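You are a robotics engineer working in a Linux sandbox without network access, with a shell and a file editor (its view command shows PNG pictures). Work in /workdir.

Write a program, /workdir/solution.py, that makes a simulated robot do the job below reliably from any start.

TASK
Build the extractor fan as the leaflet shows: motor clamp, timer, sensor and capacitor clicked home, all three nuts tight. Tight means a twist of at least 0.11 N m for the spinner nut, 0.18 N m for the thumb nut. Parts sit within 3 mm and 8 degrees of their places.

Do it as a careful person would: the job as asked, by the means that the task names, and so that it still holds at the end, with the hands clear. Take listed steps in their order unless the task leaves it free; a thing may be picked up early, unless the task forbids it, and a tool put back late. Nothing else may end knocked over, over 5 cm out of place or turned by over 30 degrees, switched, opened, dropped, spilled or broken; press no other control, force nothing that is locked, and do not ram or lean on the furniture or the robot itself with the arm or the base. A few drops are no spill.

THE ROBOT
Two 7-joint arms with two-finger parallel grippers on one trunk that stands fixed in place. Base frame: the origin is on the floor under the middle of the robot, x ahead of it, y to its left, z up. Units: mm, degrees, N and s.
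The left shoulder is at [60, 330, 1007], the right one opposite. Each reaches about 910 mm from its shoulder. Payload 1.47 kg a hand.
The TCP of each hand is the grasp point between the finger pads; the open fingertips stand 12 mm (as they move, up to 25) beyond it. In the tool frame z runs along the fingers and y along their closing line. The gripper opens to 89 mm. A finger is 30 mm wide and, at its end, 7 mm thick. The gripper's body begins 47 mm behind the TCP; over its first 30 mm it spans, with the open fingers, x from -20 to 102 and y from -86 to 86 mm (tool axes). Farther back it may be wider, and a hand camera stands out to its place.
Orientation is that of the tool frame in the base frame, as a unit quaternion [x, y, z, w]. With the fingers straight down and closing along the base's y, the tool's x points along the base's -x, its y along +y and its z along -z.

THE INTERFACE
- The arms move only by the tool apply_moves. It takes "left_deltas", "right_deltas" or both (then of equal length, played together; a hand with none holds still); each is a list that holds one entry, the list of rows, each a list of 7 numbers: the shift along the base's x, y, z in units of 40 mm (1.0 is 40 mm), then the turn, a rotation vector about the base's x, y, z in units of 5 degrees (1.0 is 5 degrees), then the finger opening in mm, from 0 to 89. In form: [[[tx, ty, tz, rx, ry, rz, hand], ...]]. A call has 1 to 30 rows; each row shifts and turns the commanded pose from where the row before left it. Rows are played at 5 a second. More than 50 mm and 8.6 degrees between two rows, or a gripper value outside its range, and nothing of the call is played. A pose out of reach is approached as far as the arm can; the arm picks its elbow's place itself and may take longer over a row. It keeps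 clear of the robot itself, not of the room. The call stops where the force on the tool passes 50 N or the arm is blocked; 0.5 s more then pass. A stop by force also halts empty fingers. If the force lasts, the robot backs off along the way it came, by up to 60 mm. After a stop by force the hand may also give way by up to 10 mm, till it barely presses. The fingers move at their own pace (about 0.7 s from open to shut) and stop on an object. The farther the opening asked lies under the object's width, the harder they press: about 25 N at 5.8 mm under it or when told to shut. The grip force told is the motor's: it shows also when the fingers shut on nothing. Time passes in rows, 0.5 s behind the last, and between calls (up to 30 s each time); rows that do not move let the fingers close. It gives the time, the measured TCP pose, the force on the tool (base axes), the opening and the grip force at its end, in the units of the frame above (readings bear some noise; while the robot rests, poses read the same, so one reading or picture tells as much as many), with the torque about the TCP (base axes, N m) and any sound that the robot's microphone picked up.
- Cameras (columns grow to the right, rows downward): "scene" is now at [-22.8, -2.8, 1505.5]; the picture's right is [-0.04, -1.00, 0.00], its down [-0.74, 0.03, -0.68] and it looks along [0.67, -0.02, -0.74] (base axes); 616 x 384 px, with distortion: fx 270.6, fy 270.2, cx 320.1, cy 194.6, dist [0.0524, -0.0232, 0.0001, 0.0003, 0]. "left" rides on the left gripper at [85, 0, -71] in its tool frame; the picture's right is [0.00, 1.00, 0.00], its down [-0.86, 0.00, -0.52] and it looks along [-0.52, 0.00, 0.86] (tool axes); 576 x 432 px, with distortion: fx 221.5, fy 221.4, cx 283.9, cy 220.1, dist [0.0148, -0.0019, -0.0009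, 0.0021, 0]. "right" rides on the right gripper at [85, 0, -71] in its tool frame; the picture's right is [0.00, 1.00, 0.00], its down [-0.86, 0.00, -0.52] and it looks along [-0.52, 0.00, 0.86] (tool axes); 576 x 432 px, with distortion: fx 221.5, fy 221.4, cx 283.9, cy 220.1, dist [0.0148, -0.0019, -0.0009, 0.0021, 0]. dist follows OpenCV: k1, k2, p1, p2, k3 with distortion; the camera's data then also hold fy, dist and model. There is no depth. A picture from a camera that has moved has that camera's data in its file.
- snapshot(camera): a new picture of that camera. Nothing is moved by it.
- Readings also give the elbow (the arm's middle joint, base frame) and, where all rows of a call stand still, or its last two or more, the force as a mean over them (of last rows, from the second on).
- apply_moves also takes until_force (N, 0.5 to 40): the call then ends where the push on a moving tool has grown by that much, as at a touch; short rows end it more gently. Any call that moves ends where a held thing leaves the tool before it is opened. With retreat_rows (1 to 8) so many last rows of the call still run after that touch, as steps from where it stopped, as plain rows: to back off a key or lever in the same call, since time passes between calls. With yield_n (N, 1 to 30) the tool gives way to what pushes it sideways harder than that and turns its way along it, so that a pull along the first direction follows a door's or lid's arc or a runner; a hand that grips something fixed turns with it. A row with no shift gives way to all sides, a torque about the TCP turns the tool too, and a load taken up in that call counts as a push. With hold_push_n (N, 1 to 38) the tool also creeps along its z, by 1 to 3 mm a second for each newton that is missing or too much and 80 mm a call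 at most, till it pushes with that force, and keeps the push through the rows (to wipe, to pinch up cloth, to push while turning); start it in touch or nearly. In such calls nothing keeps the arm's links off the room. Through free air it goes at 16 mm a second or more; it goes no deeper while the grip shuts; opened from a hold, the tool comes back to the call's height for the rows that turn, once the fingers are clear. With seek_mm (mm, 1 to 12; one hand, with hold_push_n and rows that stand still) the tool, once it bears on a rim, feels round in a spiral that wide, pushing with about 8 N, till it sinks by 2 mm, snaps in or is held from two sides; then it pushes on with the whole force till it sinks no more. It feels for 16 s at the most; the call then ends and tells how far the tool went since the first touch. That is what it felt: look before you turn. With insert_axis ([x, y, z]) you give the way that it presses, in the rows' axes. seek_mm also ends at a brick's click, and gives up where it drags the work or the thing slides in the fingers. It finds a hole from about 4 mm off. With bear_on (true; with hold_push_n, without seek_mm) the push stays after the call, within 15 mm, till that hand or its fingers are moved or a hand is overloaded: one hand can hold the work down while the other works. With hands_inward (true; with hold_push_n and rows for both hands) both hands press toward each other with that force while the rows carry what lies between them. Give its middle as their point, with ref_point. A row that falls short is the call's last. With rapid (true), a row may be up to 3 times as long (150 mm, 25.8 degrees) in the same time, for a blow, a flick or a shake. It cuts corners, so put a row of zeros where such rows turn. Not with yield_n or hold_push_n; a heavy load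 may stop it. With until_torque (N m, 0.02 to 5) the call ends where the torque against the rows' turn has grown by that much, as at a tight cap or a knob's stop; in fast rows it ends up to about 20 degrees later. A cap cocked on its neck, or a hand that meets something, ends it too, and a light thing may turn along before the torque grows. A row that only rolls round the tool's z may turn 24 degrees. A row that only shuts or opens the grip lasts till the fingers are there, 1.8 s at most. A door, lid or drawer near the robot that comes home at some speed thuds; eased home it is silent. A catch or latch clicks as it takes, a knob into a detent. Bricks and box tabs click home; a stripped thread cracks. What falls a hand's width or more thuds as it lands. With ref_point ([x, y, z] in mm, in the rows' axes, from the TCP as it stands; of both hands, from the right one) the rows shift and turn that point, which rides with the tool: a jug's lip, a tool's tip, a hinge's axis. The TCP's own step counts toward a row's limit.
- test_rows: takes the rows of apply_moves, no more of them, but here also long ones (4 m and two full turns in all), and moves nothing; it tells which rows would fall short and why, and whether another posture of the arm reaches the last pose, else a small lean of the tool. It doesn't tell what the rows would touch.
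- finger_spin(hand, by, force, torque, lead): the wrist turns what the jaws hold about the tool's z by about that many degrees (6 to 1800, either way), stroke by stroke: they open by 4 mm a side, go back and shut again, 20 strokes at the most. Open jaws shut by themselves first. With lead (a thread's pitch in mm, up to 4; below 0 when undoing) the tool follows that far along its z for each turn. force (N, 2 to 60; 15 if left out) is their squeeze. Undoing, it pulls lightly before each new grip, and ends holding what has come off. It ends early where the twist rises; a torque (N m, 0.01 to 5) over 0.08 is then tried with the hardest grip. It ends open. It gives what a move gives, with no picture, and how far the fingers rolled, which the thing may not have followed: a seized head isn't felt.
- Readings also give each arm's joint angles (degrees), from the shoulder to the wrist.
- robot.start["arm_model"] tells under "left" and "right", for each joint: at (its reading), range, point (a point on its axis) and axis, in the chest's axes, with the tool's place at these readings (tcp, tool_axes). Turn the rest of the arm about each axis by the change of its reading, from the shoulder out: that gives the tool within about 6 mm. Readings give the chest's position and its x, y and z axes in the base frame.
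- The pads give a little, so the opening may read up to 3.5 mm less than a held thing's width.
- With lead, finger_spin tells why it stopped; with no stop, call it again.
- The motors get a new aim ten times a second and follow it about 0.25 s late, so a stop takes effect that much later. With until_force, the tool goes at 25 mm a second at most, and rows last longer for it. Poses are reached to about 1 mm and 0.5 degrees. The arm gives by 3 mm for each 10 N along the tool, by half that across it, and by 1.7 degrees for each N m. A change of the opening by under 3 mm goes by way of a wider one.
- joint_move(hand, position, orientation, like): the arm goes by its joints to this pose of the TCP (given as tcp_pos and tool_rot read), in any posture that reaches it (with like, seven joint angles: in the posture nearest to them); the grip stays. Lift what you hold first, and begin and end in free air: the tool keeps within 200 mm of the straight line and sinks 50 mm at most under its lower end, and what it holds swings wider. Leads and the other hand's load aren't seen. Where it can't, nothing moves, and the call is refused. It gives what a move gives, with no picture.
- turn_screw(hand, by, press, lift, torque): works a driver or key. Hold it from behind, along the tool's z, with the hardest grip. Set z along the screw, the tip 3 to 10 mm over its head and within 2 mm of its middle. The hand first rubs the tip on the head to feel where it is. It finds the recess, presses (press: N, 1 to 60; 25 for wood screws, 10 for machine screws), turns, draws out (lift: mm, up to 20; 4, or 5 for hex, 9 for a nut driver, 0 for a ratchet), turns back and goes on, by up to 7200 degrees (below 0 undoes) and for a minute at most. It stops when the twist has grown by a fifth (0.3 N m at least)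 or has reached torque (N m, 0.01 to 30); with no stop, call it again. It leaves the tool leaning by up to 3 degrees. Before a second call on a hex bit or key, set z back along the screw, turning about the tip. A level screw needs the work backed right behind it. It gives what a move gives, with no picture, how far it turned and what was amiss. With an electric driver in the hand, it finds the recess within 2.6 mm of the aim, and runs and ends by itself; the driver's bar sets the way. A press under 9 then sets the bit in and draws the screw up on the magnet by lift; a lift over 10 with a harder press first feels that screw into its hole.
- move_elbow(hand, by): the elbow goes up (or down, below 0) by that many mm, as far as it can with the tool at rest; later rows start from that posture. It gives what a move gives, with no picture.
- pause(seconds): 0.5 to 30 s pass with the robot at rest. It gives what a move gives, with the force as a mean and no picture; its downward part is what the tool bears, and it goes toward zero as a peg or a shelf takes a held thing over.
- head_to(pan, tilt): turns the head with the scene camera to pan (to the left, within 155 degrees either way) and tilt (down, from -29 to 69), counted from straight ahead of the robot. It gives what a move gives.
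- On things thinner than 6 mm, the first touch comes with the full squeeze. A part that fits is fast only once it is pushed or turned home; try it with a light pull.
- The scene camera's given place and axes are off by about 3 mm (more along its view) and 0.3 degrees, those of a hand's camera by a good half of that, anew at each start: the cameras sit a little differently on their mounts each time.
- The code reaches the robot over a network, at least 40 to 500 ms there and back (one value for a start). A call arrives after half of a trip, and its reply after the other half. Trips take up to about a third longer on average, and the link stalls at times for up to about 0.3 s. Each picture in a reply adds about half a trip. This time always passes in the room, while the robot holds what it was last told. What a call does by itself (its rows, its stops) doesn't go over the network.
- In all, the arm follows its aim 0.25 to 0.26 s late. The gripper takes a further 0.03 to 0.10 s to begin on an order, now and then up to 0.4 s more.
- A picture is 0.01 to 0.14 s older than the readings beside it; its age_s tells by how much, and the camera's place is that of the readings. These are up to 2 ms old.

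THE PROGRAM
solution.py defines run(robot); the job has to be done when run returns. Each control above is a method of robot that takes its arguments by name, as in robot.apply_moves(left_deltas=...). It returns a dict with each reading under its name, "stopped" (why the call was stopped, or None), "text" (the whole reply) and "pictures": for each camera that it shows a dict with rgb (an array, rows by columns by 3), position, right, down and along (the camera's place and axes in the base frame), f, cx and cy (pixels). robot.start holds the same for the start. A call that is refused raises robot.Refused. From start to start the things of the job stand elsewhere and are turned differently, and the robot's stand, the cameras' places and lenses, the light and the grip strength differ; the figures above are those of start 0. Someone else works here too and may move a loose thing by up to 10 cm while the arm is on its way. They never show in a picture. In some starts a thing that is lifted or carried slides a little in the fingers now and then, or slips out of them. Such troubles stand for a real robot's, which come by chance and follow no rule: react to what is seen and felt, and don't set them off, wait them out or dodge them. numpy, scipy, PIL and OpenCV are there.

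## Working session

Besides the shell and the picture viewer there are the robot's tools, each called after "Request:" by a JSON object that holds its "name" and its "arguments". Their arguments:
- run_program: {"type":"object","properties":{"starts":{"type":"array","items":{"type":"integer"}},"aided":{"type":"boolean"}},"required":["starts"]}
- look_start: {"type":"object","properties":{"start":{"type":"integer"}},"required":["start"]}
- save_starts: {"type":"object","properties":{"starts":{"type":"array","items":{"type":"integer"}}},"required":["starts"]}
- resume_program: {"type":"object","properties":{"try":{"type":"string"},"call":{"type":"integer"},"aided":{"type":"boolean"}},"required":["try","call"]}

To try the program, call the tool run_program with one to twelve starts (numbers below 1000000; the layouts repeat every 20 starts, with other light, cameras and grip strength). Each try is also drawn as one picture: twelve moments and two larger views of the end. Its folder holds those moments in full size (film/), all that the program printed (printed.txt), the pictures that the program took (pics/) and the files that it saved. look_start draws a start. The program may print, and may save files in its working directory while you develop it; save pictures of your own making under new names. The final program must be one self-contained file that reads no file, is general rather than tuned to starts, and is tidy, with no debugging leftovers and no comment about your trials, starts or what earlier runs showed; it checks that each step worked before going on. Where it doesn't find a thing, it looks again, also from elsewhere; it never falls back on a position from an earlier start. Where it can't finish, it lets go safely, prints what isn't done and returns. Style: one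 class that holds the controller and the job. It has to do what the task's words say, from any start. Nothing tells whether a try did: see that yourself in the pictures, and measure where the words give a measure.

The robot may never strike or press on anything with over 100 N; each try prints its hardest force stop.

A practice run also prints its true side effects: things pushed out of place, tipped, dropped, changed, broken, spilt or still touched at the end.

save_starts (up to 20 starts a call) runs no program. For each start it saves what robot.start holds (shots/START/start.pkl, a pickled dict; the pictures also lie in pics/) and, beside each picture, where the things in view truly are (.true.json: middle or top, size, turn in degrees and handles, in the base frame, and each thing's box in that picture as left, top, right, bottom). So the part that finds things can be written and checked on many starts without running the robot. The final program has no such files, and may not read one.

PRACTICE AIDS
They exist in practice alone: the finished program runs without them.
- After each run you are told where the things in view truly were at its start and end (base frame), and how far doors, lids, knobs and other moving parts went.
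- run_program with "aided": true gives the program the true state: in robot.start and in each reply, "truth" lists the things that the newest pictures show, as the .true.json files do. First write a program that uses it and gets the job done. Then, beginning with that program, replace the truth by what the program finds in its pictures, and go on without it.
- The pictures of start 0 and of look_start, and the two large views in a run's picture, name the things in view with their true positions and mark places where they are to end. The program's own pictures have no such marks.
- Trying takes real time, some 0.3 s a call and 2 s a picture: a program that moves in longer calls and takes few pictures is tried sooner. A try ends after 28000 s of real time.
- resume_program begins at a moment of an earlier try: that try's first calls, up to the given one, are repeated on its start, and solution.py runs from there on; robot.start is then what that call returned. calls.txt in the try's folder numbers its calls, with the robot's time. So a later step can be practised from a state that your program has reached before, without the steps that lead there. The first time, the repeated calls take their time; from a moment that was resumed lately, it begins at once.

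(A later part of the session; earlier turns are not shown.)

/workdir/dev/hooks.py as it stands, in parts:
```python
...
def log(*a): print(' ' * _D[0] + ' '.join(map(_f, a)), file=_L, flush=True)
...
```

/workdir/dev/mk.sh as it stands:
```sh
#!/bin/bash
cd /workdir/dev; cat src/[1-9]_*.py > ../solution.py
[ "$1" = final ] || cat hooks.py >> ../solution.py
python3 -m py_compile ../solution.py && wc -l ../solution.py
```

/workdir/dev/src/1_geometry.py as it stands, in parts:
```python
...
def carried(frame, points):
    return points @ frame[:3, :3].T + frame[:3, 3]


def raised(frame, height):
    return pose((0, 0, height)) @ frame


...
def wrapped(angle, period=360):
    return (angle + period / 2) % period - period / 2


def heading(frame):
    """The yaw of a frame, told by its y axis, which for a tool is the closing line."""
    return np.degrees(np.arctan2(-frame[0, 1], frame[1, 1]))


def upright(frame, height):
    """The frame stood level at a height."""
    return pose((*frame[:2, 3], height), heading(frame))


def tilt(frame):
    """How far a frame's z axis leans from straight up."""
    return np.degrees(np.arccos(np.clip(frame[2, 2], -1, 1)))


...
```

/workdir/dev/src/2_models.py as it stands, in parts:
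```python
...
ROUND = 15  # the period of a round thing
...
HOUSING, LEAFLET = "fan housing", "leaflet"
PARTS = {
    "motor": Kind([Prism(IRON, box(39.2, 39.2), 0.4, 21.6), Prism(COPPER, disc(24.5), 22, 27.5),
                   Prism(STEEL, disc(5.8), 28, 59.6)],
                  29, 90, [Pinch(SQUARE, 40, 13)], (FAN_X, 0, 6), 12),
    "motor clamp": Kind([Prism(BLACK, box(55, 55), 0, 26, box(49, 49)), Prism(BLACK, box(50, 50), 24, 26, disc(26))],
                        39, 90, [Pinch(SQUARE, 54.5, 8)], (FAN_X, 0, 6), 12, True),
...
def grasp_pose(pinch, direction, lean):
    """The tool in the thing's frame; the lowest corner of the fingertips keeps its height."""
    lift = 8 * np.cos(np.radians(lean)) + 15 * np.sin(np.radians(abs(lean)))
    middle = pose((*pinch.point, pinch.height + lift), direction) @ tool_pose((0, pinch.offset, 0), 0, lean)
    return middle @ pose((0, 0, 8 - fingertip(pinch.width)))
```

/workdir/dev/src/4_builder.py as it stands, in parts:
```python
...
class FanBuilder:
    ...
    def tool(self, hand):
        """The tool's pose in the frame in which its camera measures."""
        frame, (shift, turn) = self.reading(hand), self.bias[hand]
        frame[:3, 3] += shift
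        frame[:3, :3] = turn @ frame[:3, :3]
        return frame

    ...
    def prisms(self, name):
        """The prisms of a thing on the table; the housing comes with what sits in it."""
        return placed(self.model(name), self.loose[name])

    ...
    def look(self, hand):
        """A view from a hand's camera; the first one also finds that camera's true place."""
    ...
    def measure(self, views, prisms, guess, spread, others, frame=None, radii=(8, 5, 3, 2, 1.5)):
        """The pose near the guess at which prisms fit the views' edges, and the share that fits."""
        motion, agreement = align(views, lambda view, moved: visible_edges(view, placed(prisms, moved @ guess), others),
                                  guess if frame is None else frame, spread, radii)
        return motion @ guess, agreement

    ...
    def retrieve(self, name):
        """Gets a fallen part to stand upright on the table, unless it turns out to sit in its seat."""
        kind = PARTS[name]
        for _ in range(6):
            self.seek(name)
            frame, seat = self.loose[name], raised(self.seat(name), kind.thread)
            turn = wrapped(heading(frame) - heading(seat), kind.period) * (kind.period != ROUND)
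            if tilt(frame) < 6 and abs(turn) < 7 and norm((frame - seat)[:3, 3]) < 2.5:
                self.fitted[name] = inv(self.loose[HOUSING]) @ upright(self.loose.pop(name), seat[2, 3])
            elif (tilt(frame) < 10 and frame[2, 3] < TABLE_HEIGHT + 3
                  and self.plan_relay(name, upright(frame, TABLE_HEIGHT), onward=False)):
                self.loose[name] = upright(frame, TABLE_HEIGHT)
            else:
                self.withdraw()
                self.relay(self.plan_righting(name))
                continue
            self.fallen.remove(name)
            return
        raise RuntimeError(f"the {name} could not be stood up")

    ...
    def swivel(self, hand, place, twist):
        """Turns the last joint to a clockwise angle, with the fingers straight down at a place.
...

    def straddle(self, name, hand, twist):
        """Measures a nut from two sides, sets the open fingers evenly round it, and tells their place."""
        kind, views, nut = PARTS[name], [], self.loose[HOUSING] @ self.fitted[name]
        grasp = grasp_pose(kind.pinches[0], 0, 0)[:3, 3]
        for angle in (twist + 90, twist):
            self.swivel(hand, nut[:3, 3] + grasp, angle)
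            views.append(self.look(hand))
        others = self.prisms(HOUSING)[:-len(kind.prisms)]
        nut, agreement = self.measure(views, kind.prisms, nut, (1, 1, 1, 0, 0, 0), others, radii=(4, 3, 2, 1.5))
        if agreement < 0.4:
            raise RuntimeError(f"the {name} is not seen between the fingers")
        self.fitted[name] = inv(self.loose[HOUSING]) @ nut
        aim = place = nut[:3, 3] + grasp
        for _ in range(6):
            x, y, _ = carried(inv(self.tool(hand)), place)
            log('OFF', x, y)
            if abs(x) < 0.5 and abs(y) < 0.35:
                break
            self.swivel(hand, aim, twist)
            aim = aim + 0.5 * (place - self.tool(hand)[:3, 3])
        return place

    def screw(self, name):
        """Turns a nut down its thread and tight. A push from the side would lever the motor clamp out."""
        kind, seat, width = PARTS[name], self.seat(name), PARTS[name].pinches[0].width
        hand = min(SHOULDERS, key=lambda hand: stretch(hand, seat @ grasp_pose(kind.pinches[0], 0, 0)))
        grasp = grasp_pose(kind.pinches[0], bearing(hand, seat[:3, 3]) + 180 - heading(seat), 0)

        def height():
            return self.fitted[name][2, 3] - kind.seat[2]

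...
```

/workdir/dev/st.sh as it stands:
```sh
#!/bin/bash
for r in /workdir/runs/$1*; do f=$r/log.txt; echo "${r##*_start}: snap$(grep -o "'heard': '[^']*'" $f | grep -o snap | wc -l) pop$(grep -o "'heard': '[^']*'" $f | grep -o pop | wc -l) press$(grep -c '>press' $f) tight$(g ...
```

```bash
cd /workdir/dev; python3 - <<'E'
p='src/4_builder.py'; s=open(p).read()
a=s.index('    def straddle(self'); b=s.index('    def screw(self, name):')
new='''    def straddle(self, name, hand, twist):
        """Measures a nut from two sides, sets the open fingers evenly round it, and tells their place."""
        kind, views, guess = PARTS[name], [], self.loose[HOUSING] @ self.fitted[name]
        grasp = grasp_pose(kind.pinches[0], 0, 0)[:3, 3]
        for angle in (twist + 90, twist):
            self.swivel(hand, guess[:3, 3] + grasp, angle)
            views.append(self.look(hand))
        del self.fitted[name]
        nut, agreement = self.measure(views, kind.prisms, guess, (1, 1, 1, 0, 0, 0), self.prisms(HOUSING))
        if agreement < 0.35:
            self.loose[name] = guess
            self.fallen.add(name)
            raise RuntimeError(f"the {name} is not seen between the fingers")
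        self.fitted[name], place = inv(self.loose[HOUSING]) @ nut, nut[:3, 3] + grasp
        for swing in (30, 0) * 4:
            x, y, _ = carried(inv(self.tool(hand)), place)
            log('OFF', x, y)
            if abs(x) < 0.6 and abs(y) < 0.4:
                break
            self.swivel(hand, place, twist + swing / 2)
        return place

'''
s=s[:a]+new+s[b:]
s=s.replace("for swing in (30, 0) * 4:","for swing in (15, 0) * 4:").replace("twist + swing / 2","twist + swing")
old=s[s.index("            frame, seat = self.loose[name], raised(self.seat(name), kind.thread)"):s.index("            elif (tilt(frame) < 10 and")]
new='''            frame, seat = self.loose[name], self.seat(name)
            seat = raised(seat, np.clip((frame - seat)[2, 3], 0, kind.thread))
            turn = wrapped(heading(frame) - heading(seat), kind.period) * (kind.period != ROUND)
            if tilt(frame) < 6 and abs(turn) < 7 and norm((frame - seat)[:3, 3]) < 2.5:
                self.fitted[name] = inv(self.loose[HOUSING]) @ upright(self.loose.pop(name), seat[2, 3])
'''
s=s.replace(old,new)
open(p,'w').write(s)
E
./mk.sh
```

```text
1716 ../solution.py
```

Request:
{"name": "run_program", "arguments": {"starts": [110,111,112,113,114,115,116,117,118,119]}}

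```text
start 110: the program ran to its end; ended at 1214 s after 557 calls; force stops 0; side effects: none; picture: runs/030_start110/film.png
truly, at the start (base frame, mm): fan housing middle [670.0, -72.0, 787.0], turned -80.0 degrees; fan motor middle [822.0, 77.0, 770.0], turned 19.0 degrees; impeller middle [600.0, 127.0, 751.0], turned 173.0 degrees; duct ring middle [926.0, 258.0, 775.0], turned 107.0 degrees; fan grille middle [762.0, -301.0, 751.0], turned 85.0 degrees; motor clamp middle [621.0, 421.0, 753.0], turned 20.0 degrees; timer module middle [495.0, -97.0, 758.0], turned -46.0 degrees; humidity sensor middle [574.0, -272.0, 758.0], turned -123.0 degrees; capacitor middle [517.0, -363.0, 760.0], turned -114.0 degrees; spinner nut middle [606.0, 252.0, 748.0], turned 39.0 degrees; thumb nut middle [654.0, -395.0, 748.0], turned -167.0 degrees; thumb nut middle [576.0, -362.0, 748.0], turned 142.0 degrees
truly, at the end (base frame, mm): fan housing middle [655.0, -85.0, 787.0], turned -74.0 degrees; impeller middle [645.0, -53.0, 785.0], turned 168.0 degrees; duct ring middle [646.0, -51.0, 781.0], turned 60.0 degrees; fan grille middle [646.0, -53.0, 827.0], turned 107.0 degrees; motor clamp middle [645.0, -53.0, 759.0], turned -73.0 degrees; timer module middle [720.0, -143.0, 764.0], turned -73.0 degrees; humidity sensor middle [632.0, -169.0, 764.0], turned -74.0 degrees; capacitor middle [676.0, -156.0, 766.0], turned -98.0 degrees; spinner nut middle [645.0, -53.0, 804.0], turned -9.0 degrees; thumb nut middle [582.0, -18.0, 829.0], turned -151.0 degrees; thumb nut middle [709.0, -87.0, 829.0], turned 137.0 degrees
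the fingers did not close on the spinner nut
the spinner nut is not where it was
The fan is built.

start 111: the program ran to its end; ended at 1143 s after 528 calls; force stops 0; side effects: none; picture: runs/030_start111/film.png
truly, at the start (base frame, mm): fan housing middle [647.0, -156.0, 787.0], turned 117.0 degrees; fan motor middle [458.0, -248.0, 770.0], turned 40.0 degrees; impeller middle [724.0, 41.0, 751.0], turned -172.0 degrees; duct ring middle [710.0, 278.0, 775.0], turned -138.0 degrees; fan grille middle [695.0, -404.0, 751.0], turned 17.0 degrees; motor clamp middle [484.0, 79.0, 753.0], turned 136.0 degrees; timer module middle [567.0, -365.0, 758.0], turned 138.0 degrees; humidity sensor middle [474.0, -100.0, 758.0], turned 149.0 degrees; capacitor middle [436.0, -376.0, 760.0], turned 145.0 degrees; spinner nut middle [467.0, 155.0, 748.0], turned -39.0 degrees; thumb nut middle [527.0, -477.0, 748.0], turned -90.0 degrees; thumb nut middle [856.0, -469.0, 748.0], turned 26.0 degrees
truly, at the end (base frame, mm): fan housing middle [646.0, -156.0, 787.0], turned 117.0 degrees; impeller middle [661.0, -187.0, 785.0], turned 177.0 degrees; duct ring middle [661.0, -186.0, 781.0], turned -140.0 degrees; fan grille middle [661.0, -186.0, 827.0], turned 117.0 degrees; motor clamp middle [661.0, -187.0, 759.0], turned 117.0 degrees; timer module middle [572.0, -111.0, 764.0], turned -64.0 degrees; humidity sensor middle [654.0, -70.0, 764.0], turned 117.0 degrees; capacitor middle [613.0, -90.0, 766.0], turned 172.0 degrees; spinner nut middle [661.0, -187.0, 804.0], turned -89.0 degrees; thumb nut middle [593.0, -164.0, 829.0], turned -78.0 degrees; thumb nut middle [730.0, -209.0, 829.0], turned 39.0 degrees
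the right arm was stopped: stopped (right hand): the held thing left the tool; the commanded pose is now the measured one
the right arm was stopped: stopped in row 3 (right hand): the held thing left the tool; the commanded pose is now the measured one
the right arm was stopped: stopped (right hand): the held thing left the tool; the commanded pose is now the measured one
the right arm was stopped: stopped in row 3 (right hand): the held thing left the tool; the commanded pose is now the measured one
The fan is built.

start 112: the program ran to its end; ended at 1134 s after 541 calls; force stops 0; side effects: none; picture: runs/030_start112/film.png
truly, at the start (base frame, mm): fan housing middle [620.0, -142.0, 787.0], turned -172.0 degrees; fan motor middle [581.0, 78.0, 770.0], turned 131.0 degrees; impeller middle [687.0, 65.0, 751.0], turned -76.0 degrees; duct ring middle [643.0, 280.0, 775.0], turned 24.0 degrees; fan grille middle [816.0, -458.0, 751.0], turned -12.0 degrees; motor clamp middle [528.0, 237.0, 753.0], turned 0.0 degrees; timer module middle [567.0, -361.0, 758.0], turned 93.0 degrees; humidity sensor middle [707.0, -398.0, 758.0], turned -175.0 degrees; capacitor middle [651.0, -497.0, 760.0], turned 84.0 degrees; spinner nut middle [493.0, 17.0, 748.0], turned -161.0 degrees; thumb nut middle [635.0, -614.0, 748.0], turned -67.0 degrees; thumb nut middle [708.0, -311.0, 748.0], turned -5.0 degrees
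truly, at the end (base frame, mm): fan housing middle [622.0, -145.0, 787.0], turned -170.0 degrees; impeller middle [656.0, -139.0, 785.0], turned -110.0 degrees; duct ring middle [656.0, -139.0, 781.0], turned 23.0 degrees; fan grille middle [655.0, -139.0, 827.0], turned 9.0 degrees; motor clamp middle [656.0, -139.0, 759.0], turned 10.0 degrees; timer module middle [557.0, -203.0, 764.0], turned -170.0 degrees; humidity sensor middle [542.0, -112.0, 764.0], turned -170.0 degrees; capacitor middle [549.0, -157.0, 766.0], turned -177.0 degrees; spinner nut middle [656.0, -139.0, 804.0], turned 160.0 degrees; thumb nut middle [698.0, -80.0, 829.0], turned -34.0 degrees; thumb nut middle [614.0, -198.0, 829.0], turned -10.0 degrees
the duct ring is not where it was
the right arm was stopped: stopped (right hand): the held thing left the tool; the commanded pose is now the measured one
the right arm was stopped: stopped in row 3 (right hand): the held thing left the tool; the commanded pose is now the measured one
the right arm was stopped: stopped (right hand): the held thing left the tool; the commanded pose is now the measured one
the right arm was stopped: stopped in row 3 (right hand): the held thing left the tool; the commanded pose is now the measured one
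the right arm was stopped: stopped (right hand): the held thing left the tool; the commanded pose is now the measured one
the right arm was stopped: stopped in row 3 (right hand): the held thing left the tool; the commanded pose is now the measured one
the right arm was stopped: stopped (right hand): the held thing left the tool; the commanded pose is now the measured one
the right arm was stopped: stopped in row 3 (right hand): the held thing left the tool; the commanded pose is now the measured one
the right arm was stopped: stopped (right hand): the held thing left the tool; the commanded pose is now the measured one
the right arm was stopped: stopped in row 3 (right hand): the held thing left the tool; the commanded pose is now the measured one
The fan is built.

start 113: the program ran to its end; ended at 1109 s after 448 calls; force stops 0; side effects: none; picture: runs/030_start113/film.png
truly, at the start (base frame, mm): fan housing middle [497.0, 13.0, 787.0], turned 100.0 degrees; fan motor middle [738.0, 44.0, 770.0], turned -75.0 degrees; impeller middle [666.0, -80.0, 751.0], turned 70.0 degrees; duct ring middle [667.0, 332.0, 775.0], turned 88.0 degrees; fan grille middle [693.0, -250.0, 751.0], turned 67.0 degrees; motor clamp middle [474.0, 194.0, 753.0], turned -116.0 degrees; timer module middle [457.0, -308.0, 758.0], turned -126.0 degrees; humidity sensor middle [784.0, -502.0, 758.0], turned -134.0 degrees; capacitor middle [465.0, -150.0, 760.0], turned -66.0 degrees; spinner nut middle [624.0, 59.0, 748.0], turned 82.0 degrees; thumb nut middle [650.0, -406.0, 748.0], turned -10.0 degrees; thumb nut middle [521.0, -389.0, 748.0], turned -29.0 degrees
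truly, at the end (base frame, mm): fan housing middle [461.0, 15.0, 787.0], turned 104.0 degrees; impeller middle [469.0, -18.0, 785.0], turned 104.0 degrees; duct ring middle [470.0, -18.0, 781.0], turned 46.0 degrees; fan grille middle [468.0, -18.0, 827.0], turned 103.0 degrees; motor clamp middle [469.0, -18.0, 759.0], turned -166.0 degrees; timer module middle [399.0, 76.0, 764.0], turned -76.0 degrees; humidity sensor middle [488.0, 98.0, 764.0], turned -76.0 degrees; capacitor middle [444.0, 87.0, 766.0], turned -68.0 degrees; spinner nut middle [469.0, -18.0, 804.0], turned 62.0 degrees; thumb nut middle [650.0, -406.0, 748.0], turned -10.0 degrees; thumb nut middle [408.0, 20.0, 829.0], turned 2.0 degrees
the duct ring slipped out of the fingers
the left arm was stopped: stopped (left hand): the held thing left the tool; the commanded pose is now the measured one
the left arm was stopped: stopped in row 3 (left hand): the held thing left the tool; the commanded pose is now the measured one
the left arm was stopped: stopped (left hand): the held thing left the tool; the commanded pose is now the measured one
the left arm was stopped: stopped (left hand): the held thing left the tool; the commanded pose is now the measured one
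the left arm was stopped: stopped in row 3 (left hand): the held thing left the tool; the commanded pose is now the measured one
the left arm was stopped: stopped (left hand): the held thing left the tool; the commanded pose is now the measured one
the left arm was stopped: stopped in row 3 (left hand): the held thing left the tool; the commanded pose is now the measured one
the left arm was stopped: stopped (left hand): the held thing left the tool; the commanded pose is now the measured one
the left arm was stopped: stopped in row 3 (left hand): the held thing left the tool; the commanded pose is now the measured one
Not done: first thumb nut, second thumb nut

start 114: the program ran to its end; ended at 1072 s after 509 calls; force stops 0; side effects: none; picture: runs/030_start114/film.png
truly, at the start (base frame, mm): fan housing middle [661.0, -121.0, 787.0], turned -83.0 degrees; fan motor middle [675.0, 235.0, 770.0], turned -69.0 degrees; impeller middle [466.0, -25.0, 751.0], turned -166.0 degrees; duct ring middle [673.0, 92.0, 775.0], turned -39.0 degrees; fan grille middle [703.0, -351.0, 751.0], turned 55.0 degrees; motor clamp middle [469.0, 230.0, 753.0], turned 87.0 degrees; timer module middle [527.0, -572.0, 758.0], turned -102.0 degrees; humidity sensor middle [547.0, -379.0, 758.0], turned 52.0 degrees; capacitor middle [560.0, -478.0, 760.0], turned -78.0 degrees; spinner nut middle [557.0, 139.0, 748.0], turned 123.0 degrees; thumb nut middle [452.0, -149.0, 748.0], turned -2.0 degrees; thumb nut middle [482.0, -242.0, 748.0], turned -121.0 degrees
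truly, at the end (base frame, mm): fan housing middle [665.0, -112.0, 787.0], turned -81.0 degrees; impeller middle [660.0, -79.0, 785.0], turned 160.0 degrees; duct ring middle [660.0, -79.0, 781.0], turned -107.0 degrees; fan grille middle [660.0, -78.0, 827.0], turned 99.0 degrees; motor clamp middle [659.0, -78.0, 759.0], turned 9.0 degrees; timer module middle [722.0, -178.0, 764.0], turned 99.0 degrees; humidity sensor middle [631.0, -192.0, 764.0], turned 99.0 degrees; capacitor middle [676.0, -185.0, 766.0], turned -53.0 degrees; thumb nut middle [718.0, -121.0, 829.0], turned -20.0 degrees; thumb nut middle [601.0, -36.0, 829.0], turned -113.0 degrees
the right arm was stopped: stopped (right hand): the held thing left the tool; the commanded pose is now the measured one
the right arm was stopped: stopped in row 3 (right hand): the held thing left the tool; the commanded pose is now the measured one
the right arm was stopped: stopped (right hand): the held thing left the tool; the commanded pose is now the measured one
the right arm was stopped: stopped in row 3 (right hand): the held thing left the tool; the commanded pose is now the measured one
The fan is built.

start 115: the program ran to its end; ended at 1228 s after 615 calls; force stops 0; side effects: none; picture: runs/030_start115/film.png
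truly, at the start (base frame, mm): fan housing middle [649.0, -25.0, 787.0], turned 90.0 degrees; fan motor middle [482.0, -273.0, 770.0], turned 2.0 degrees; impeller middle [480.0, -59.0, 751.0], turned 31.0 degrees; duct ring middle [758.0, 295.0, 775.0], turned -106.0 degrees; fan grille middle [690.0, -297.0, 751.0], turned -152.0 degrees; motor clamp middle [481.0, 252.0, 753.0], turned 74.0 degrees; timer module middle [493.0, -167.0, 758.0], turned -86.0 degrees; humidity sensor middle [501.0, -363.0, 758.0], turned 115.0 degrees; capacitor middle [527.0, -492.0, 760.0], turned -17.0 degrees; spinner nut middle [769.0, 180.0, 748.0], turned -43.0 degrees; thumb nut middle [631.0, -424.0, 748.0], turned 176.0 degrees; thumb nut middle [734.0, -177.0, 748.0], turned 35.0 degrees
truly, at the end (base frame, mm): fan housing middle [643.0, -28.0, 787.0], turned 95.0 degrees; impeller middle [646.0, -62.0, 785.0], turned 35.0 degrees; duct ring middle [646.0, -63.0, 781.0], turned -143.0 degrees; fan grille middle [646.0, -63.0, 827.0], turned -86.0 degrees; motor clamp middle [646.0, -62.0, 759.0], turned 95.0 degrees; timer module middle [591.0, 42.0, 764.0], turned -85.0 degrees; humidity sensor middle [683.0, 49.0, 764.0], turned 95.0 degrees; capacitor middle [637.0, 45.0, 766.0], turned 17.0 degrees; spinner nut middle [646.0, -62.0, 804.0], turned -109.0 degrees; thumb nut middle [701.0, -109.0, 829.0], turned -156.0 degrees; thumb nut middle [591.0, -16.0, 829.0], turned -82.0 degrees
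the grille does not go into its seat
the right arm was stopped: stopped (right hand): the held thing left the tool; the commanded pose is now the measured one
the right arm was stopped: stopped in row 3 (right hand): the held thing left the tool; the commanded pose is now the measured one
the second thumb nut slipped out of the fingers
the right arm was stopped: stopped (right hand): the held thing left the tool; the commanded pose is now the measured one
the right arm was stopped: stopped in row 3 (right hand): the held thing left the tool; the commanded pose is now the measured one
the right arm was stopped: stopped (right hand): the held thing left the tool; the commanded pose is now the measured one
the right arm was stopped: stopped in row 3 (right hand): the held thing left the tool; the commanded pose is now the measured one
the right arm was stopped: stopped (right hand): the held thing left the tool; the commanded pose is now the measured one
the right arm was stopped: stopped in row 3 (right hand): the held thing left the tool; the commanded pose is now the measured one
the right arm was stopped: stopped (right hand): the held thing left the tool; the commanded pose is now the measured one
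the right arm was stopped: stopped in row 3 (right hand): the held thing left the tool; the commanded pose is now the measured one
Not done: second thumb nut

start 116: the program ran to its end; ended at 1097 s after 553 calls; force stops 0; side effects: none; picture: runs/030_start116/film.png
truly, at the start (base frame, mm): fan housing middle [626.0, -149.0, 787.0], turned -169.0 degrees; fan motor middle [464.0, -11.0, 770.0], turned -8.0 degrees; impeller middle [672.0, 13.0, 751.0], turned 8.0 degrees; duct ring middle [656.0, 217.0, 775.0], turned -63.0 degrees; fan grille middle [622.0, -378.0, 751.0], turned -97.0 degrees; motor clamp middle [559.0, 48.0, 753.0], turned -91.0 degrees; timer module middle [443.0, -290.0, 758.0], turned -31.0 degrees; humidity sensor middle [483.0, -579.0, 758.0], turned -81.0 degrees; capacitor middle [661.0, -498.0, 760.0], turned -89.0 degrees; spinner nut middle [476.0, 224.0, 748.0], turned 24.0 degrees; thumb nut middle [541.0, -516.0, 748.0], turned 34.0 degrees; thumb nut middle [493.0, -374.0, 748.0], turned 94.0 degrees
truly, at the end (base frame, mm): fan housing middle [625.0, -141.0, 787.0], turned -166.0 degrees; impeller middle [659.0, -133.0, 785.0], turned 15.0 degrees; duct ring middle [658.0, -134.0, 781.0], turned -109.0 degrees; fan grille middle [659.0, -133.0, 827.0], turned 14.0 degrees; motor clamp middle [658.0, -133.0, 759.0], turned -77.0 degrees; timer module middle [564.0, -203.0, 764.0], turned 14.0 degrees; humidity sensor middle [542.0, -114.0, 764.0], turned 14.0 degrees; capacitor middle [553.0, -159.0, 766.0], turned 15.0 degrees; spinner nut middle [658.0, -133.0, 804.0], turned -38.0 degrees; thumb nut middle [621.0, -195.0, 829.0], turned 50.0 degrees; thumb nut middle [696.0, -72.0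, 829.0], turned 105.0 degrees
the right arm was stopped: stopped (right hand): the held thing left the tool; the commanded pose is now the measured one
the right arm was stopped: stopped in row 3 (right hand): the held thing left the tool; the commanded pose is now the measured one
the right arm was stopped: stopped (right hand): the held thing left the tool; the commanded pose is now the measured one
the right arm was stopped: stopped in row 3 (right hand): the held thing left the tool; the commanded pose is now the measured one
the right arm was stopped: stopped (right hand): the held thing left the tool; the commanded pose is now the measured one
the right arm was stopped: stopped in row 3 (right hand): the held thing left the tool; the commanded pose is now the measured one
the right arm was stopped: stopped (right hand): the held thing left the tool; the commanded pose is now the measured one
the right arm was stopped: stopped in row 3 (right hand): the held thing left the tool; the commanded pose is now the measured one
the right arm was stopped: stopped (right hand): the held thing left the tool; the commanded pose is now the measured one
the right arm was stopped: stopped in row 3 (right hand): the held thing left the tool; the commanded pose is now the measured one
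The fan is built.

start 117: the program ran to its end; ended at 1760 s after 689 calls; force stops 0; side effects: none; picture: runs/030_start117/film.png
truly, at the start (base frame, mm): fan housing middle [624.0, -97.0, 787.0], turned -86.0 degrees; fan motor middle [502.0, 162.0, 770.0], turned -81.0 degrees; impeller middle [478.0, -25.0, 751.0], turned 99.0 degrees; duct ring middle [710.0, 127.0, 775.0], turned -33.0 degrees; fan grille middle [507.0, -401.0, 751.0], turned -94.0 degrees; motor clamp middle [518.0, 81.0, 753.0], turned -107.0 degrees; timer module middle [759.0, -105.0, 758.0], turned -161.0 degrees; humidity sensor middle [545.0, -292.0, 758.0], turned 162.0 degrees; capacitor middle [698.0, -335.0, 760.0], turned -62.0 degrees; spinner nut middle [507.0, 277.0, 748.0], turned -17.0 degrees; thumb nut middle [484.0, -177.0, 748.0], turned 38.0 degrees; thumb nut middle [617.0, -449.0, 748.0], turned 12.0 degrees
truly, at the end (base frame, mm): fan housing middle [623.0, -93.0, 787.0], turned -86.0 degrees; impeller middle [621.0, -59.0, 785.0], turned 35.0 degrees; duct ring middle [621.0, -60.0, 781.0], turned -45.0 degrees; fan grille middle [621.0, -59.0, 827.0], turned -86.0 degrees; motor clamp middle [620.0, -60.0, 759.0], turned -176.0 degrees; timer module middle [673.0, -164.0, 765.0], turned -86.0 degrees; humidity sensor middle [582.0, -170.0, 764.0], turned 94.0 degrees; capacitor middle [627.0, -167.0, 766.0], turned -58.0 degrees; spinner nut middle [620.0, -59.0, 804.0], turned -77.0 degrees; thumb nut middle [675.0, -107.0, 829.0], turned 23.0 degrees; thumb nut middle [566.0, -12.0, 829.0], turned 43.0 degrees
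the fingers did not close on the timer
the timer is not where it was
the spinner nut slipped out of the fingers
the left arm was stopped: stopped in row 1 (left hand): the held thing left the tool; the commanded pose is now the measured one
the grille slipped out of the fingers
the fallen grille was not found
the fallen grille was not found
the grille is not where it was
The fan is built.

start 118: the program ran to its end; ended at 846 s after 433 calls; force stops 0; side effects: none; picture: runs/030_start118/film.png
truly, at the start (base frame, mm): fan housing middle [585.0, -106.0, 787.0], turned -17.0 degrees; fan motor middle [542.0, 302.0, 770.0], turned 86.0 degrees; impeller middle [673.0, 140.0, 751.0], turned -162.0 degrees; duct ring middle [713.0, 271.0, 775.0], turned 5.0 degrees; fan grille middle [653.0, -308.0, 751.0], turned -94.0 degrees; motor clamp middle [528.0, 196.0, 753.0], turned 72.0 degrees; timer module middle [727.0, -465.0, 758.0], turned -26.0 degrees; humidity sensor middle [763.0, -362.0, 758.0], turned -162.0 degrees; capacitor middle [464.0, -419.0, 760.0], turned 134.0 degrees; spinner nut middle [756.0, -12.0, 748.0], turned 81.0 degrees; thumb nut middle [515.0, -350.0, 748.0], turned 171.0 degrees; thumb nut middle [452.0, -517.0, 748.0], turned -22.0 degrees
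truly, at the end (base frame, mm): fan housing middle [598.0, -79.0, 787.0], turned -13.0 degrees; impeller middle [565.0, -72.0, 785.0], turned 168.0 degrees; duct ring middle [565.0, -72.0, 781.0], turned -24.0 degrees; fan grille middle [565.0, -71.0, 827.0], turned -13.0 degrees; motor clamp middle [565.0, -71.0, 759.0], turned 77.0 degrees; timer module middle [681.0, -50.0, 764.0], turned -13.0 degrees; humidity sensor middle [660.0, -140.0, 764.0], turned -13.0 degrees; capacitor middle [670.0, -95.0, 766.0], turned -150.0 degrees; spinner nut middle [565.0, -72.0, 804.0], turned 67.0 degrees; thumb nut middle [515.0, -350.0, 748.0], turned 171.0 degrees; thumb nut middle [626.0, -33.0, 829.0], turned 33.0 degrees
the fingers did not close on the timer
the timer is not where it was
the right arm was stopped: stopped (right hand): the held thing left the tool; the commanded pose is now the measured one
the right arm was stopped: stopped in row 3 (right hand): the held thing left the tool; the commanded pose is now the measured one
the right arm was stopped: stopped (right hand): the held thing left the tool; the commanded pose is now the measured one
the right arm was stopped: stopped (right hand): the held thing left the tool; the commanded pose is now the measured one
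the right arm was stopped: stopped in row 3 (right hand): the held thing left the tool; the commanded pose is now the measured one
the right arm was stopped: stopped (right hand): the held thing left the tool; the commanded pose is now the measured one
the right arm was stopped: stopped in row 3 (right hand): the held thing left the tool; the commanded pose is now the measured one
the right arm was stopped: stopped (right hand): the held thing left the tool; the commanded pose is now the measured one
the right arm was stopped: stopped in row 3 (right hand): the held thing left the tool; the commanded pose is now the measured one
Not done: first thumb nut, second thumb nut

start 119: the program ran to its end; ended at 1048 s after 521 calls; force stops 0; side effects: none; picture: runs/030_start119/film.png
truly, at the start (base frame, mm): fan housing middle [702.0, -110.0, 787.0], turned -78.0 degrees; fan motor middle [643.0, 101.0, 770.0], turned 6.0 degrees; impeller middle [748.0, 138.0, 751.0], turned -19.0 degrees; duct ring middle [754.0, 300.0, 775.0], turned 94.0 degrees; fan grille middle [653.0, -334.0, 751.0], turned -76.0 degrees; motor clamp middle [546.0, 26.0, 753.0], turned -155.0 degrees; timer module middle [539.0, -570.0, 758.0], turned 142.0 degrees; humidity sensor middle [552.0, -162.0, 758.0], turned 12.0 degrees; capacitor middle [480.0, -78.0, 760.0], turned 16.0 degrees; spinner nut middle [537.0, 357.0, 748.0], turned -64.0 degrees; thumb nut middle [506.0, -441.0, 748.0], turned 86.0 degrees; thumb nut middle [534.0, -263.0, 748.0], turned -152.0 degrees
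truly, at the end (base frame, mm): fan housing middle [681.0, -103.0, 787.0], turned -67.0 degrees; impeller middle [668.0, -72.0, 785.0], turned -4.0 degrees; duct ring middle [667.0, -73.0, 781.0], turned 101.0 degrees; fan grille middle [668.0, -72.0, 827.0], turned -67.0 degrees; motor clamp middle [668.0, -72.0, 759.0], turned 113.0 degrees; timer module middle [753.0, -153.0, 764.0], turned 113.0 degrees; humidity sensor middle [668.0, -190.0, 764.0], turned -67.0 degrees; capacitor middle [710.0, -171.0, 766.0], turned -6.0 degrees; spinner nut middle [668.0, -72.0, 804.0], turned -110.0 degrees; thumb nut middle [735.0, -99.0, 829.0], turned 114.0 degrees; thumb nut middle [534.0, -263.0, 748.0], turned -152.0 degrees
the motor clamp does not go into its seat
the right arm was stopped: stopped (right hand): the held thing left the tool; the commanded pose is now the measured one
the right arm was stopped: stopped in row 3 (right hand): the held thing left the tool; the commanded pose is now the measured one
the right arm was stopped: stopped (right hand): the held thing left the tool; the commanded pose is now the measured one
the right arm was stopped: stopped in row 3 (right hand): the held thing left the tool; the commanded pose is now the measured one
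the right arm was stopped: stopped (right hand): the held thing left the tool; the commanded pose is now the measured one
the right arm was stopped: stopped in row 3 (right hand): the held thing left the tool; the commanded pose is now the measured one
the housing cannot be taken hold of
the housing cannot be taken hold of
Not done: first thumb nut, second thumb nut
```

```bash
cd /workdir; dev/st.sh 030; grep -v 'look v' runs/030_start118/log.txt | sed -n '/>screw first/,$p' | sed 's/^ *//; s/apply //; s/, /,/g; s/; the commanded.*//' | cut -c1-170 | head -70
```

```text
110: snap4 pop0 press0 tight3 other[] feel24 Fmax17 0short real 2030 cpu 114
111: snap4 pop0 press0 tight3 other[] feel31 Fmax33 0short real 2072 cpu 114
112: snap4 pop0 press0 tight3 other[] feel18 Fmax21 0short real 1999 cpu 102
113: snap4 pop0 press0 tight1 other[] feel22 Fmax21 0short real 1843 cpu 108
114: snap4 pop0 press0 tight3 other[] feel24 Fmax13 0short real 1942 cpu 108
115: snap4 pop0 press0 tight2 other[ 1 thud ] feel27 Fmax18 0short real 2155 cpu 145
116: snap4 pop0 press0 tight3 other[] feel21 Fmax16 0short real 2018 cpu 117
117: snap4 pop0 press0 tight3 other[] feel20 Fmax16 0short real 2797 cpu 445
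118: snap5 pop1 press1 tight1 other[] feel21 Fmax14 0short real 1512 cpu 99
119: snap4 pop0 press0 tight1 other[] feel43 Fmax17 0short real 1859 cpu 136
>screw first thumb nut
.313 t620 r n2 p[616.9,-64.4,884.7] F[-1.1,0.5,0.4] M0.0 o88.4 
measure fan housing [0.21,-0.09,0.0] [0.0,0.0,0.03] 0.75
.315 t622 r n2 p[616.5,-62.7,876.7] F[-0.2,0.5,0.1] M0.0 o40.1 
measure fan housing [0.17,0.21,0.0] [0.0,0.0,0.02] 0.74
.317 t624 r n6 p[616.2,-63.3,853.8] F[-0.6,0.0,0.3] M-0.01 o40.1 
.318 joint t626 r n0 p[616.7,-62.8,854.7] F[0.7,-0.3,-0.8] M0.01 o40.1 q[16,36,13,87,-9,58,-70] 
.320 joint t629 r n0 p[617.2,-63.8,853.7] F[-0.6,0.2,0.2] M0.03 o40.1 q[14,36,15,87,-10,58,-159] 
measure first thumb nut [0.06,0.09,-0.13] [0.0,0.0,-0.0] 0.66
OFF 0.28 0.75
.322 joint t631 r n0 p[616.6,-63.0,854.1] F[0.1,0.3,0.2] M-0.02 o40.1 q[13,36,16,87,-11,59,-144] 
OFF -0.19 -0.10
NUT 5.87 [617.59,-62.47,854.72]
.323 t632 r n2 p[616.6,-62.9,854.1] F[0.1,-0.2,-0.8] M-0.04 o25.6 
.324 joint t639 r n0 p[616.5,-63.2,853.2] F[0.0,-0.9,-1.0] M0.03 o25.4 q[16,35,12,87,-8,58,158] 
.325 t640 r n2 p[616.4,-63.2,853.2] F[-0.1,0.5,1.1] M-0.02 o38.4 
.326 joint t645 r n0 p[616.5,-63.3,853.1] F[0.0,-0.9,-1.3] M0.0 o38.4 q[14,36,15,88,-10,58,-69] 
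.328 joint t648 r n0 p[616.6,-63.1,853.4] F[-0.1,1.3,0.0] M-0.05 o38.4 q[12,36,17,87,-12,58,-159] 
measure first thumb nut [-0.29,-0.29,-0.33] [0.0,0.0,-0.0] 0.69
OFF -0.37 0.13
NUT 4.64 [617.68,-62.86,853.5]
.330 t649 r n2 p[616.4,-63.1,853.2] F[1.1,0.6,0.1] M-0.02 o26.0 
.331 joint t656 r n0 p[616.7,-63.1,852.4] F[0.3,0.0,0.0] M-0.03 o26.0 q[15,36,14,87,-10,58,159] 
.332 t658 r n2 p[616.7,-63.0,852.4] F[-0.4,0.1,0.3] M0.0 o37.8 
.333 joint t663 r n0 p[616.9,-62.8,852.5] F[-0.1,1.1,0.7] M-0.01 o37.8 q[13,36,16,87,-11,58,-69] 
.335 joint t665 r n0 p[616.9,-64.3,852.3] F[0.1,-1.4,-0.2] M0.0 o37.8 q[12,36,17,88,-12,58,-160] 
measure first thumb nut [0.58,0.18,0.45] [0.0,0.0,0.0] 0.57
OFF -0.56 1.16
.337 joint t667 r n0 p[617.3,-62.7,852.2] F[0.1,0.4,-0.2] M0.02 o37.8 q[13,36,17,87,-12,58,-145] 
OFF 0.09 -0.35
NUT 4.21 [617.83,-62.28,853.06]
.338 t668 r n2 p[617.4,-62.8,852.1] F[0.4,1.0,-0.1] M-0.03 o25.7 
.339 joint t675 r n0 p[616.9,-63.0,851.1] F[-3.1,-1.5,0.8] M0.03 o25.7 q[15,36,14,87,-10,59,159] 
.340 t676 r n2 p[617.3,-62.8,851.5] F[0.0,-0.3,-0.6] M0.02 o37.8 
.341 joint t681 r n0 p[617.4,-63.2,850.9] F[0.7,-0.4,-0.8] M-0.02 o37.8 q[13,36,16,87,-11,58,-69] 
.343 joint t684 r n0 p[617.7,-63.0,851.0] F[-0.6,-0.1,0.7] M-0.01 o37.8 q[13,36,17,87,-12,58,-160] 
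measure first thumb nut [-0.05,0.25,0.24] [0.0,0.0,0.0] 0.60
OFF 0.79 -0.03
.345 joint t685 r n0 p[617.2,-63.1,851.3] F[0.3,-0.6,-0.6] M0.01 o37.8 q[13,36,17,87,-12,58,-145] 
OFF 0.26 -0.11
NUT 3.55 [617.6,-62.19,852.41]
.346 t686 r n2 p[617.2,-63.1,851.3] F[1.0,-0.2,-0.3] M0.01 o25.8 
.347 joint t693 r n0 p[616.9,-63.0,850.4] F[0.1,-0.5,0.0] M-0.04 o25.8 q[15,36,13,88,-9,58,158] 
.348 t694 r n2 p[616.9,-63.0,850.4] F[-0.7,-0.5,0.5] M0.03 o37.3 
.349 joint t700 r n0 p[617.1,-63.4,850.9] F[-0.3,-0.6,-0.3] M0.02 o37.3 q[15,36,14,88,-9,58,-70] 
.351 joint t702 r n0 p[616.6,-62.8,850.9] F[-0.3,0.2,0.6] M-0.01 o37.3 q[14,36,16,87,-10,58,-159] 
measure first thumb nut [-0.09,-0.23,-0.39] [0.0,0.0,0.0] 0.66
OFF -0.29 -0.19
NUT 2.27 [617.74,-62.39,851.13]
.353 t704 r n2 p[616.7,-63.1,851.1] F[-0.7,-0.4,-0.1] M-0.01 o25.9 
.354 joint t711 r n0 p[616.6,-63.1,850.0] F[1.1,0.3,0.8] M0.01 o25.2 q[16,36,13,88,-9,58,159] 
.355 t712 r n2 p[616.6,-63.1,850.0] F[0.3,0.1,-0.8] M0.01 o37.9 
.356 joint t717 r n0 p[616.9,-63.1,850.0] F[-0.2,-0.8,-0.4] M-0.01 o37.9 q[15,36,14,88,-10,58,-70] 
.358 joint t720 r n0 p[617.3,-62.6,850.2] F[0.2,0.5,0.4] M-0.01 o37.9 q[14,36,15,87,-10,58,-159] 
measure first thumb nut [0.02,0.09,0.1] [0.0,0.0,0.0] 0.63
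OFF 0.39 -0.11
NUT 1.48 [617.68,-62.32,850.34]
.360 t722 r n2 p[617.2,-62.7,850.2] F[0.3,0.1,0.2] M0.03 o26.2 
.361 joint t728 r n0 p[617.0,-62.8,849.2] F[-0.2,0.3,-0.5] M-0.02 o26.2 q[17,36,11,87,-8,58,158] 
.362 t730 r n2 p[617.0,-62.8,849.2] F[0.4,0.1,0.2] M-0.01 o37.5 
.363 joint t735 r n0 p[616.8,-63.1,849.4] F[-0.1,-0.2,1.3] M-0.01 o37.5 q[16,36,13,88,-9,58,-69] 
.365 joint t738 r n0 p[617.1,-63.2,849.0] F[0.0,1.0,0.5] M0.02 o37.5 q[14,36,15,88,-11,58,-159] 
measure first thumb nut [0.03,-0.1,0.01] [0.0,0.0,0.0] 0.74
OFF -0.11 0.36
NUT 0.60 [617.79,-62.35,849.46]
.367 t739 r n2 p[616.9,-62.9,849.0] F[0.4,1.0,0.1] M-0.02 o25.4 
.368 joint t746 r n0 p[616.8,-63.1,848.0] F[-0.6,-1.0,-0.4] M0.0 o25.4 q[16,36,13,87,-9,58,159] 
.369 t747 r n2 p[616.8,-63.2,848.0] F[-0.6,-0.6,-0.4] M-0.03 o38.3 
.370 joint t752 r n0 p[616.9,-62.8,848.4] F[0.4,-0.7,-0.3] M-0.01 o38.3 q[15,36,14,88,-10,58,-70] 
.372 joint t755 r n0 p[617.5,-63.3,848.1] F[0.7,0.5,0.1] M-0.01 o38.3 q[14,36,16,88,-11,58,-160] 
```

```bash
cd /workdir; for r in runs/030*; do echo ${r##*start}: $(grep -E "^ *(NUT|>screw)|left the tool|'pop'" $r/log.txt | grep -v '^ *!' | awk '/>screw/{printf "|%s ", $2; next} /NUT/{printf "%.1f ", $2; next} /pop/{printf "POP "; next} /joint/{printf "X "}'); done
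```

```text
110: |spinner 6.2 5.5 4.7 3.6 2.6 2.0 0.9 0.1 -0.1 |first 6.4 5.3 4.5 3.6 2.9 2.0 1.2 0.5 1.0 |second 6.3 5.4 4.6 3.7 2.9 2.1 2.1 1.4 0.4
111: |spinner 5.9 5.1 4.1 3.3 2.2 1.2 0.7 -0.3 -0.3 |first 6.1 5.3 4.4 3.3 2.5 1.4 0.9 0.2 X |first 0.5 -0.2 |second 5.8 5.0 4.2 3.3 2.2 1.4 0.7 0.1 X |second 0.0 0.8
112: |spinner 5.8 5.2 4.0 3.2 2.1 1.1 0.3 -0.4 -0.3 |first 6.0 5.1 4.4 3.3 2.4 1.4 0.6 0.0 X |first 0.3 X |first -0.2 0.1 |second 5.7 5.1 4.1 3.1 2.4 1.8 1.5 0.4 X |second 0.7 X |second 0.6 X |second 0.7 0.6
113: |spinner 5.8 4.8 3.9 3.1 2.3 1.2 0.5 -0.3 -0.5 |first 6.1 5.2 4.1 3.3 2.3 1.8 0.6 -0.2 X |first -0.2 X |first -0.0 X |first -0.0 X |first 0.2 X
114: |spinner 5.9 5.2 4.1 3.1 2.4 1.6 0.6 -0.3 -0.1 |first 5.8 5.0 4.2 3.2 2.5 1.7 0.9 0.1 X |first 0.4 0.5 |second 6.1 5.3 4.2 3.4 2.6 1.9 0.8 0.5 X |second 0.6 0.1
115: |spinner 5.5 4.7 3.6 3.1 2.2 1.0 0.3 -0.4 -0.1 |first 5.7 4.7 4.0 2.7 2.3 1.5 1.3 0.4 X |first 0.7 0.1 |second 6.0 5.3 4.0 3.1 2.1 1.4 0.4 0.0 X |second -0.1 X |second 0.1 X |second 0.2 X
116: |spinner 6.1 5.2 4.3 3.2 2.5 1.6 0.7 0.0 -0.1 |first 6.0 5.3 4.2 3.5 2.5 1.8 1.0 0.5 X |first 0.2 X |first 0.4 0.6 |second 5.8 5.2 4.2 4.0 2.7 1.6 1.0 0.9 X |second 1.0 X |second 0.7 X |second 0.8 0.6 0.5
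117: |spinner 6.0 5.5 4.0 3.5 2.8 1.6 0.7 0.0 -0.1 |first 5.9 5.1 4.2 3.3 2.6 1.7 1.0 0.3 0.7 |second 6.0 4.8 4.0 3.3 2.4 1.6 1.1 0.9 0.2
118: POP |spinner 5.5 4.8 3.6 2.7 1.9 1.1 0.3 -0.3 -0.4 |first 5.9 4.6 4.2 3.5 2.3 1.5 0.6 0.1 X |first -0.0 X |first -0.1 X |first 0.1 X |first 0.3 X
119: |spinner 6.0 5.1 4.2 3.5 2.4 2.0 0.8 0.2 0.0 |first 6.4 5.1 4.2 3.2 2.7 1.8 0.9 1.0 X |first 0.5 0.6 X |first 0.2 X
```

```bash
cd /workdir; for s in 110 111 116 119; do echo == $s; grep -E "left the tool| finge |>screw|joint.*o2[0-9]\.[0-9].*M-?0\.(0[5-9]|[1-9])|joint.*M-?0\.(0[6-9]|[1-9])" runs/030_start$s/log.txt | grep -v '^ *!' | sed 's/^ *//; s/apply //; s/, /,/g; s/; the commanded.*//; s/the twist at the wrist rose to the//; s/q\[[^]]*,/q[/' | cut -c1-170; done; grep -B12 -A3 "'pop'" runs/030_start118/log.txt | grep -v 'look v' | cut -c1-200
```

```text
== 110
>screw spinner nut
.233 joint t478 r n0 p[646.0,-53.3,828.2] F[-0.4,-0.7,0.0] M0.06 o38.5 q[-70] 
.286 joint t611 r n0 p[645.1,-53.2,822.4] F[0.2,0.6,0.5] M0.08 o26.2 q[159] 
.293 finge t632 r n0 p[645.4,-53.0,823.6] F[-0.4,-0.1,0.0] M0.03 o39.6 q[24] {'stopped': ' torque asked for','fingers rolled': 2.0,'strokes': 2}
>screw first thumb nut
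.447 finge t970 r n0 p[709.7,-87.3,848.7] F[0.2,-0.1,0.2] M-0.01 o38.1 q[25] {'stopped': ' torque asked for','fingers rolled': 1.0,'strokes': 2}
>screw second thumb nut
.550 finge t1200 r n0 p[581.6,-18.3,848.5] F[-0.7,0.1,-0.5] M0.0 o39.4 q[25] {'stopped': ' torque asked for','fingers rolled': 22.0,'strokes': 2}
== 111
>screw spinner nut
.217 joint t461 r n0 p[662.4,-185.6,822.8] F[-0.2,-0.2,0.8] M0.06 o26.3 q[159] 
.224 joint t480 r n0 p[662.7,-185.4,822.3] F[0.0,1.9,-0.6] M0.11 o26.0 q[158] 
.230 finge t499 r n0 p[662.6,-185.8,823.2] F[1.0,0.3,-0.6] M-0.03 o39.5 q[3] {'stopped': ' torque asked for','fingers rolled': 1.0,'strokes': 2}
>screw first thumb nut
.355 joint t764 r n0 p[594.3,-163.6,849.5] F[0.3,0.6,1.1] M0.07 o25.3 q[160] 
.377 joint t820 r n0 p[594.7,-164.5,848.5] F[0.4,-0.8,0.1] M-0.03 o25.3 q[54] {'stopped': 'stopped (right hand): the held thing left the tool
.378 t822 r n3 p[595.2,-164.1,877.4] F[0.6,0.3,0.6] M-0.01 o23.8 {'stopped': 'stopped in row 3 (right hand): the held thing left the tool
>screw first thumb nut
.397 finge t866 r n0 p[588.8,-163.9,848.3] F[0.5,-1.1,-0.3] M0.03 o39.6 q[28] {'stopped': ' torque asked for','fingers rolled': 2.0,'strokes': 2}
>screw second thumb nut
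.499 joint t1084 r n0 p[725.9,-210.8,848.3] F[0.1,0.2,-0.5] M0.02 o25.7 q[-42] {'stopped': 'stopped (right hand): the held thing left the tool
.500 t1085 r n3 p[726.1,-209.8,871.3] F[0.4,0.5,1.7] M-0.01 o24.6 {'stopped': 'stopped in row 3 (right hand): the held thing left the tool
>screw second thumb nut
.520 finge t1129 r n0 p[728.9,-209.3,848.6] F[0.4,0.0,0.2] M0.04 o38.3 q[20] {'stopped': ' torque asked for','fingers rolled': 2.0,'strokes': 2}
== 116
>screw spinner nut
.230 finge t466 r n0 p[658.6,-143.1,823.0] F[0.6,-0.1,0.1] M0.0 o38.4 q[21] {'stopped': ' torque asked for','fingers rolled': 2.0,'strokes': 2}
>screw first thumb nut
.366 joint t738 r n0 p[618.9,-204.1,848.2] F[-1.1,0.1,0.1] M-0.01 o25.1 q[12] {'stopped': 'stopped (right hand): the held thing left the tool
.367 t739 r n3 p[620.6,-203.9,887.4] F[-0.4,-0.3,-0.1] M0.03 o24.0 {'stopped': 'stopped in row 3 (right hand): the held thing left the tool
>screw first thumb nut
.378 joint t756 r n0 p[618.2,-209.8,847.9] F[-1.3,-0.1,0.0] M0.02 o25.7 q[20] {'stopped': 'stopped (right hand): the held thing left the tool
.379 t758 r n3 p[619.2,-210.0,884.0] F[0.7,0.2,0.6] M0.0 o24.4 {'stopped': 'stopped in row 3 (right hand): the held thing left the tool
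>screw first thumb nut
.399 finge t798 r n0 p[615.0,-213.7,848.3] F[0.9,-0.1,-0.2] M0.01 o38.3 q[17] {'stopped': ' torque asked for','fingers rolled': 1.0,'strokes': 2}
>screw second thumb nut
.461 joint t916 r n0 p[698.3,-97.3,851.3] F[0.7,-0.1,0.4] M-0.06 o37.9 q[-160] 
.489 joint t979 r n0 p[699.1,-96.9,848.9] F[-0.2,-0.5,-0.3] M0.03 o25.9 q[-71] {'stopped': 'stopped (right hand): the held thing left the tool
.490 t980 r n3 p[700.6,-95.7,886.9] F[0.9,-0.4,-0.1] M-0.03 o23.9 {'stopped': 'stopped in row 3 (right hand): the held thing left the tool
>screw second thumb nut
.504 joint t1002 r n0 p[697.2,-85.1,848.8] F[1.2,1.7,-0.3] M0.01 o25.6 q[50] {'stopped': 'stopped (right hand): the held thing left the tool
.505 t1003 r n3 p[699.2,-84.4,889.2] F[-0.9,0.0,-1.3] M0.01 o24.5 {'stopped': 'stopped in row 3 (right hand): the held thing left the tool
>screw second thumb nut
.516 joint t1021 r n0 p[696.9,-80.8,848.8] F[2.3,0.3,0.2] M-0.04 o25.7 q[65] {'stopped': 'stopped (right hand): the held thing left the tool
.517 t1023 r n3 p[696.8,-79.2,888.7] F[0.0,0.3,0.5] M0.01 o24.3 {'stopped': 'stopped in row 3 (right hand): the held thing left the tool
>screw second thumb nut
.546 finge t1085 r n0 p[695.3,-71.5,848.7] F[-0.5,-0.2,0.6] M0.03 o39.6 q[29] {'stopped': ' torque asked for','fingers rolled': 2.0,'strokes': 2}
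== 119
>screw spinner nut
.349 finge t696 r n0 p[647.8,-78.1,823.9] F[-0.4,0.2,-0.7] M-0.03 o39.5 q[4] {'stopped': ' torque asked for','fingers rolled': 1.0,'strokes': 2}
>screw first thumb nut
.484 joint t967 r n0 p[713.8,-109.0,849.2] F[0.2,-0.8,0.6] M0.01 o25.2 q[-114] {'stopped': 'stopped (right hand): the held thing left the tool
.485 t968 r n3 p[714.2,-106.1,881.2] F[-0.6,-0.5,0.0] M0.01 o23.5 {'stopped': 'stopped in row 3 (right hand): the held thing left the tool
>screw first thumb nut
.504 joint t1008 r n0 p[717.3,-105.8,847.9] F[0.3,-0.4,0.2] M0.01 o25.7 q[51] {'stopped': 'stopped (right hand): the held thing left the tool
.505 t1009 r n3 p[719.0,-104.6,887.3] F[0.4,-0.6,-1.2] M0.01 o24.1 {'stopped': 'stopped in row 3 (right hand): the held thing left the tool
>screw first thumb nut
.519 joint t1030 r n0 p[725.7,-102.3,848.6] F[0.9,0.6,-0.2] M0.02 o26.2 q[-35] {'stopped': 'stopped (right hand): the held thing left the tool
.520 t1032 r n3 p[724.1,-103.2,884.7] F[-0.4,-0.8,-0.4] M-0.03 o23.6 {'stopped': 'stopped in row 3 (right hand): the held thing left the tool
   measure fan housing [-1.3, 0.81, 0.0] [0.0, 0.0, -0.01] 0.86
   hold 0.00 <553.0 -96.2 861.1 y-16.8 t0.3> []
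  .137 apply t273 l n2 p[555.2, -97.0, 899.8] F[-0.4, -0.1, -0.1] M-0.02 o28.6 
  .138 apply t275 l n10 p[553.4, -96.6, 856.0] F[-0.9, -1.2, 0.6] M0.03 o28.6 q[38, 42, 5, 74, -4, 64, 11] 
  measure fan housing [-0.14, -0.16, 0.0] [0.0, 0.0, -0.03] 0.86
   hold 0.00 <552.4 -97.4 816.0 y-17.1 t0.1> []
   .140 apply t278 l n2 p[554.1, -97.6, 851.6] F[0.0, -1.1, 0.3] M-0.03 o28.6 
  settled [0.03, 0.58, -3.09] [-0.08, -0.02, -0.31]
  .141 apply t280 l n21 p[554.3, -96.9, 844.1] F[-0.6, 0.3, -0.8] M-0.02 o28.6 q[38, 44, 4, 75, -4, 62, 11] {'stopped': "TOUCH 6"}
  LOW impeller <0.1 0.2 30.1 y0.3 t0.1> True
  .142 apply t285 l n23 p[555.6, -97.5, 815.2] F[-0.1, -0.1, 0.3] M-0.03 o28.6 q[38, 46, 4, 76, -4, 59, 11] {'stopped': "TOUCH 23", 'heard': 'pop'}
  LOW impeller <1.6 -0.1 1.2 y0.3 t0.1> True
  .143 apply t286 l n2 p[555.0, -97.2, 814.9] F[-0.4, -0.2, 0.4] M0.0 o40.7 
 >confirm impeller left
```

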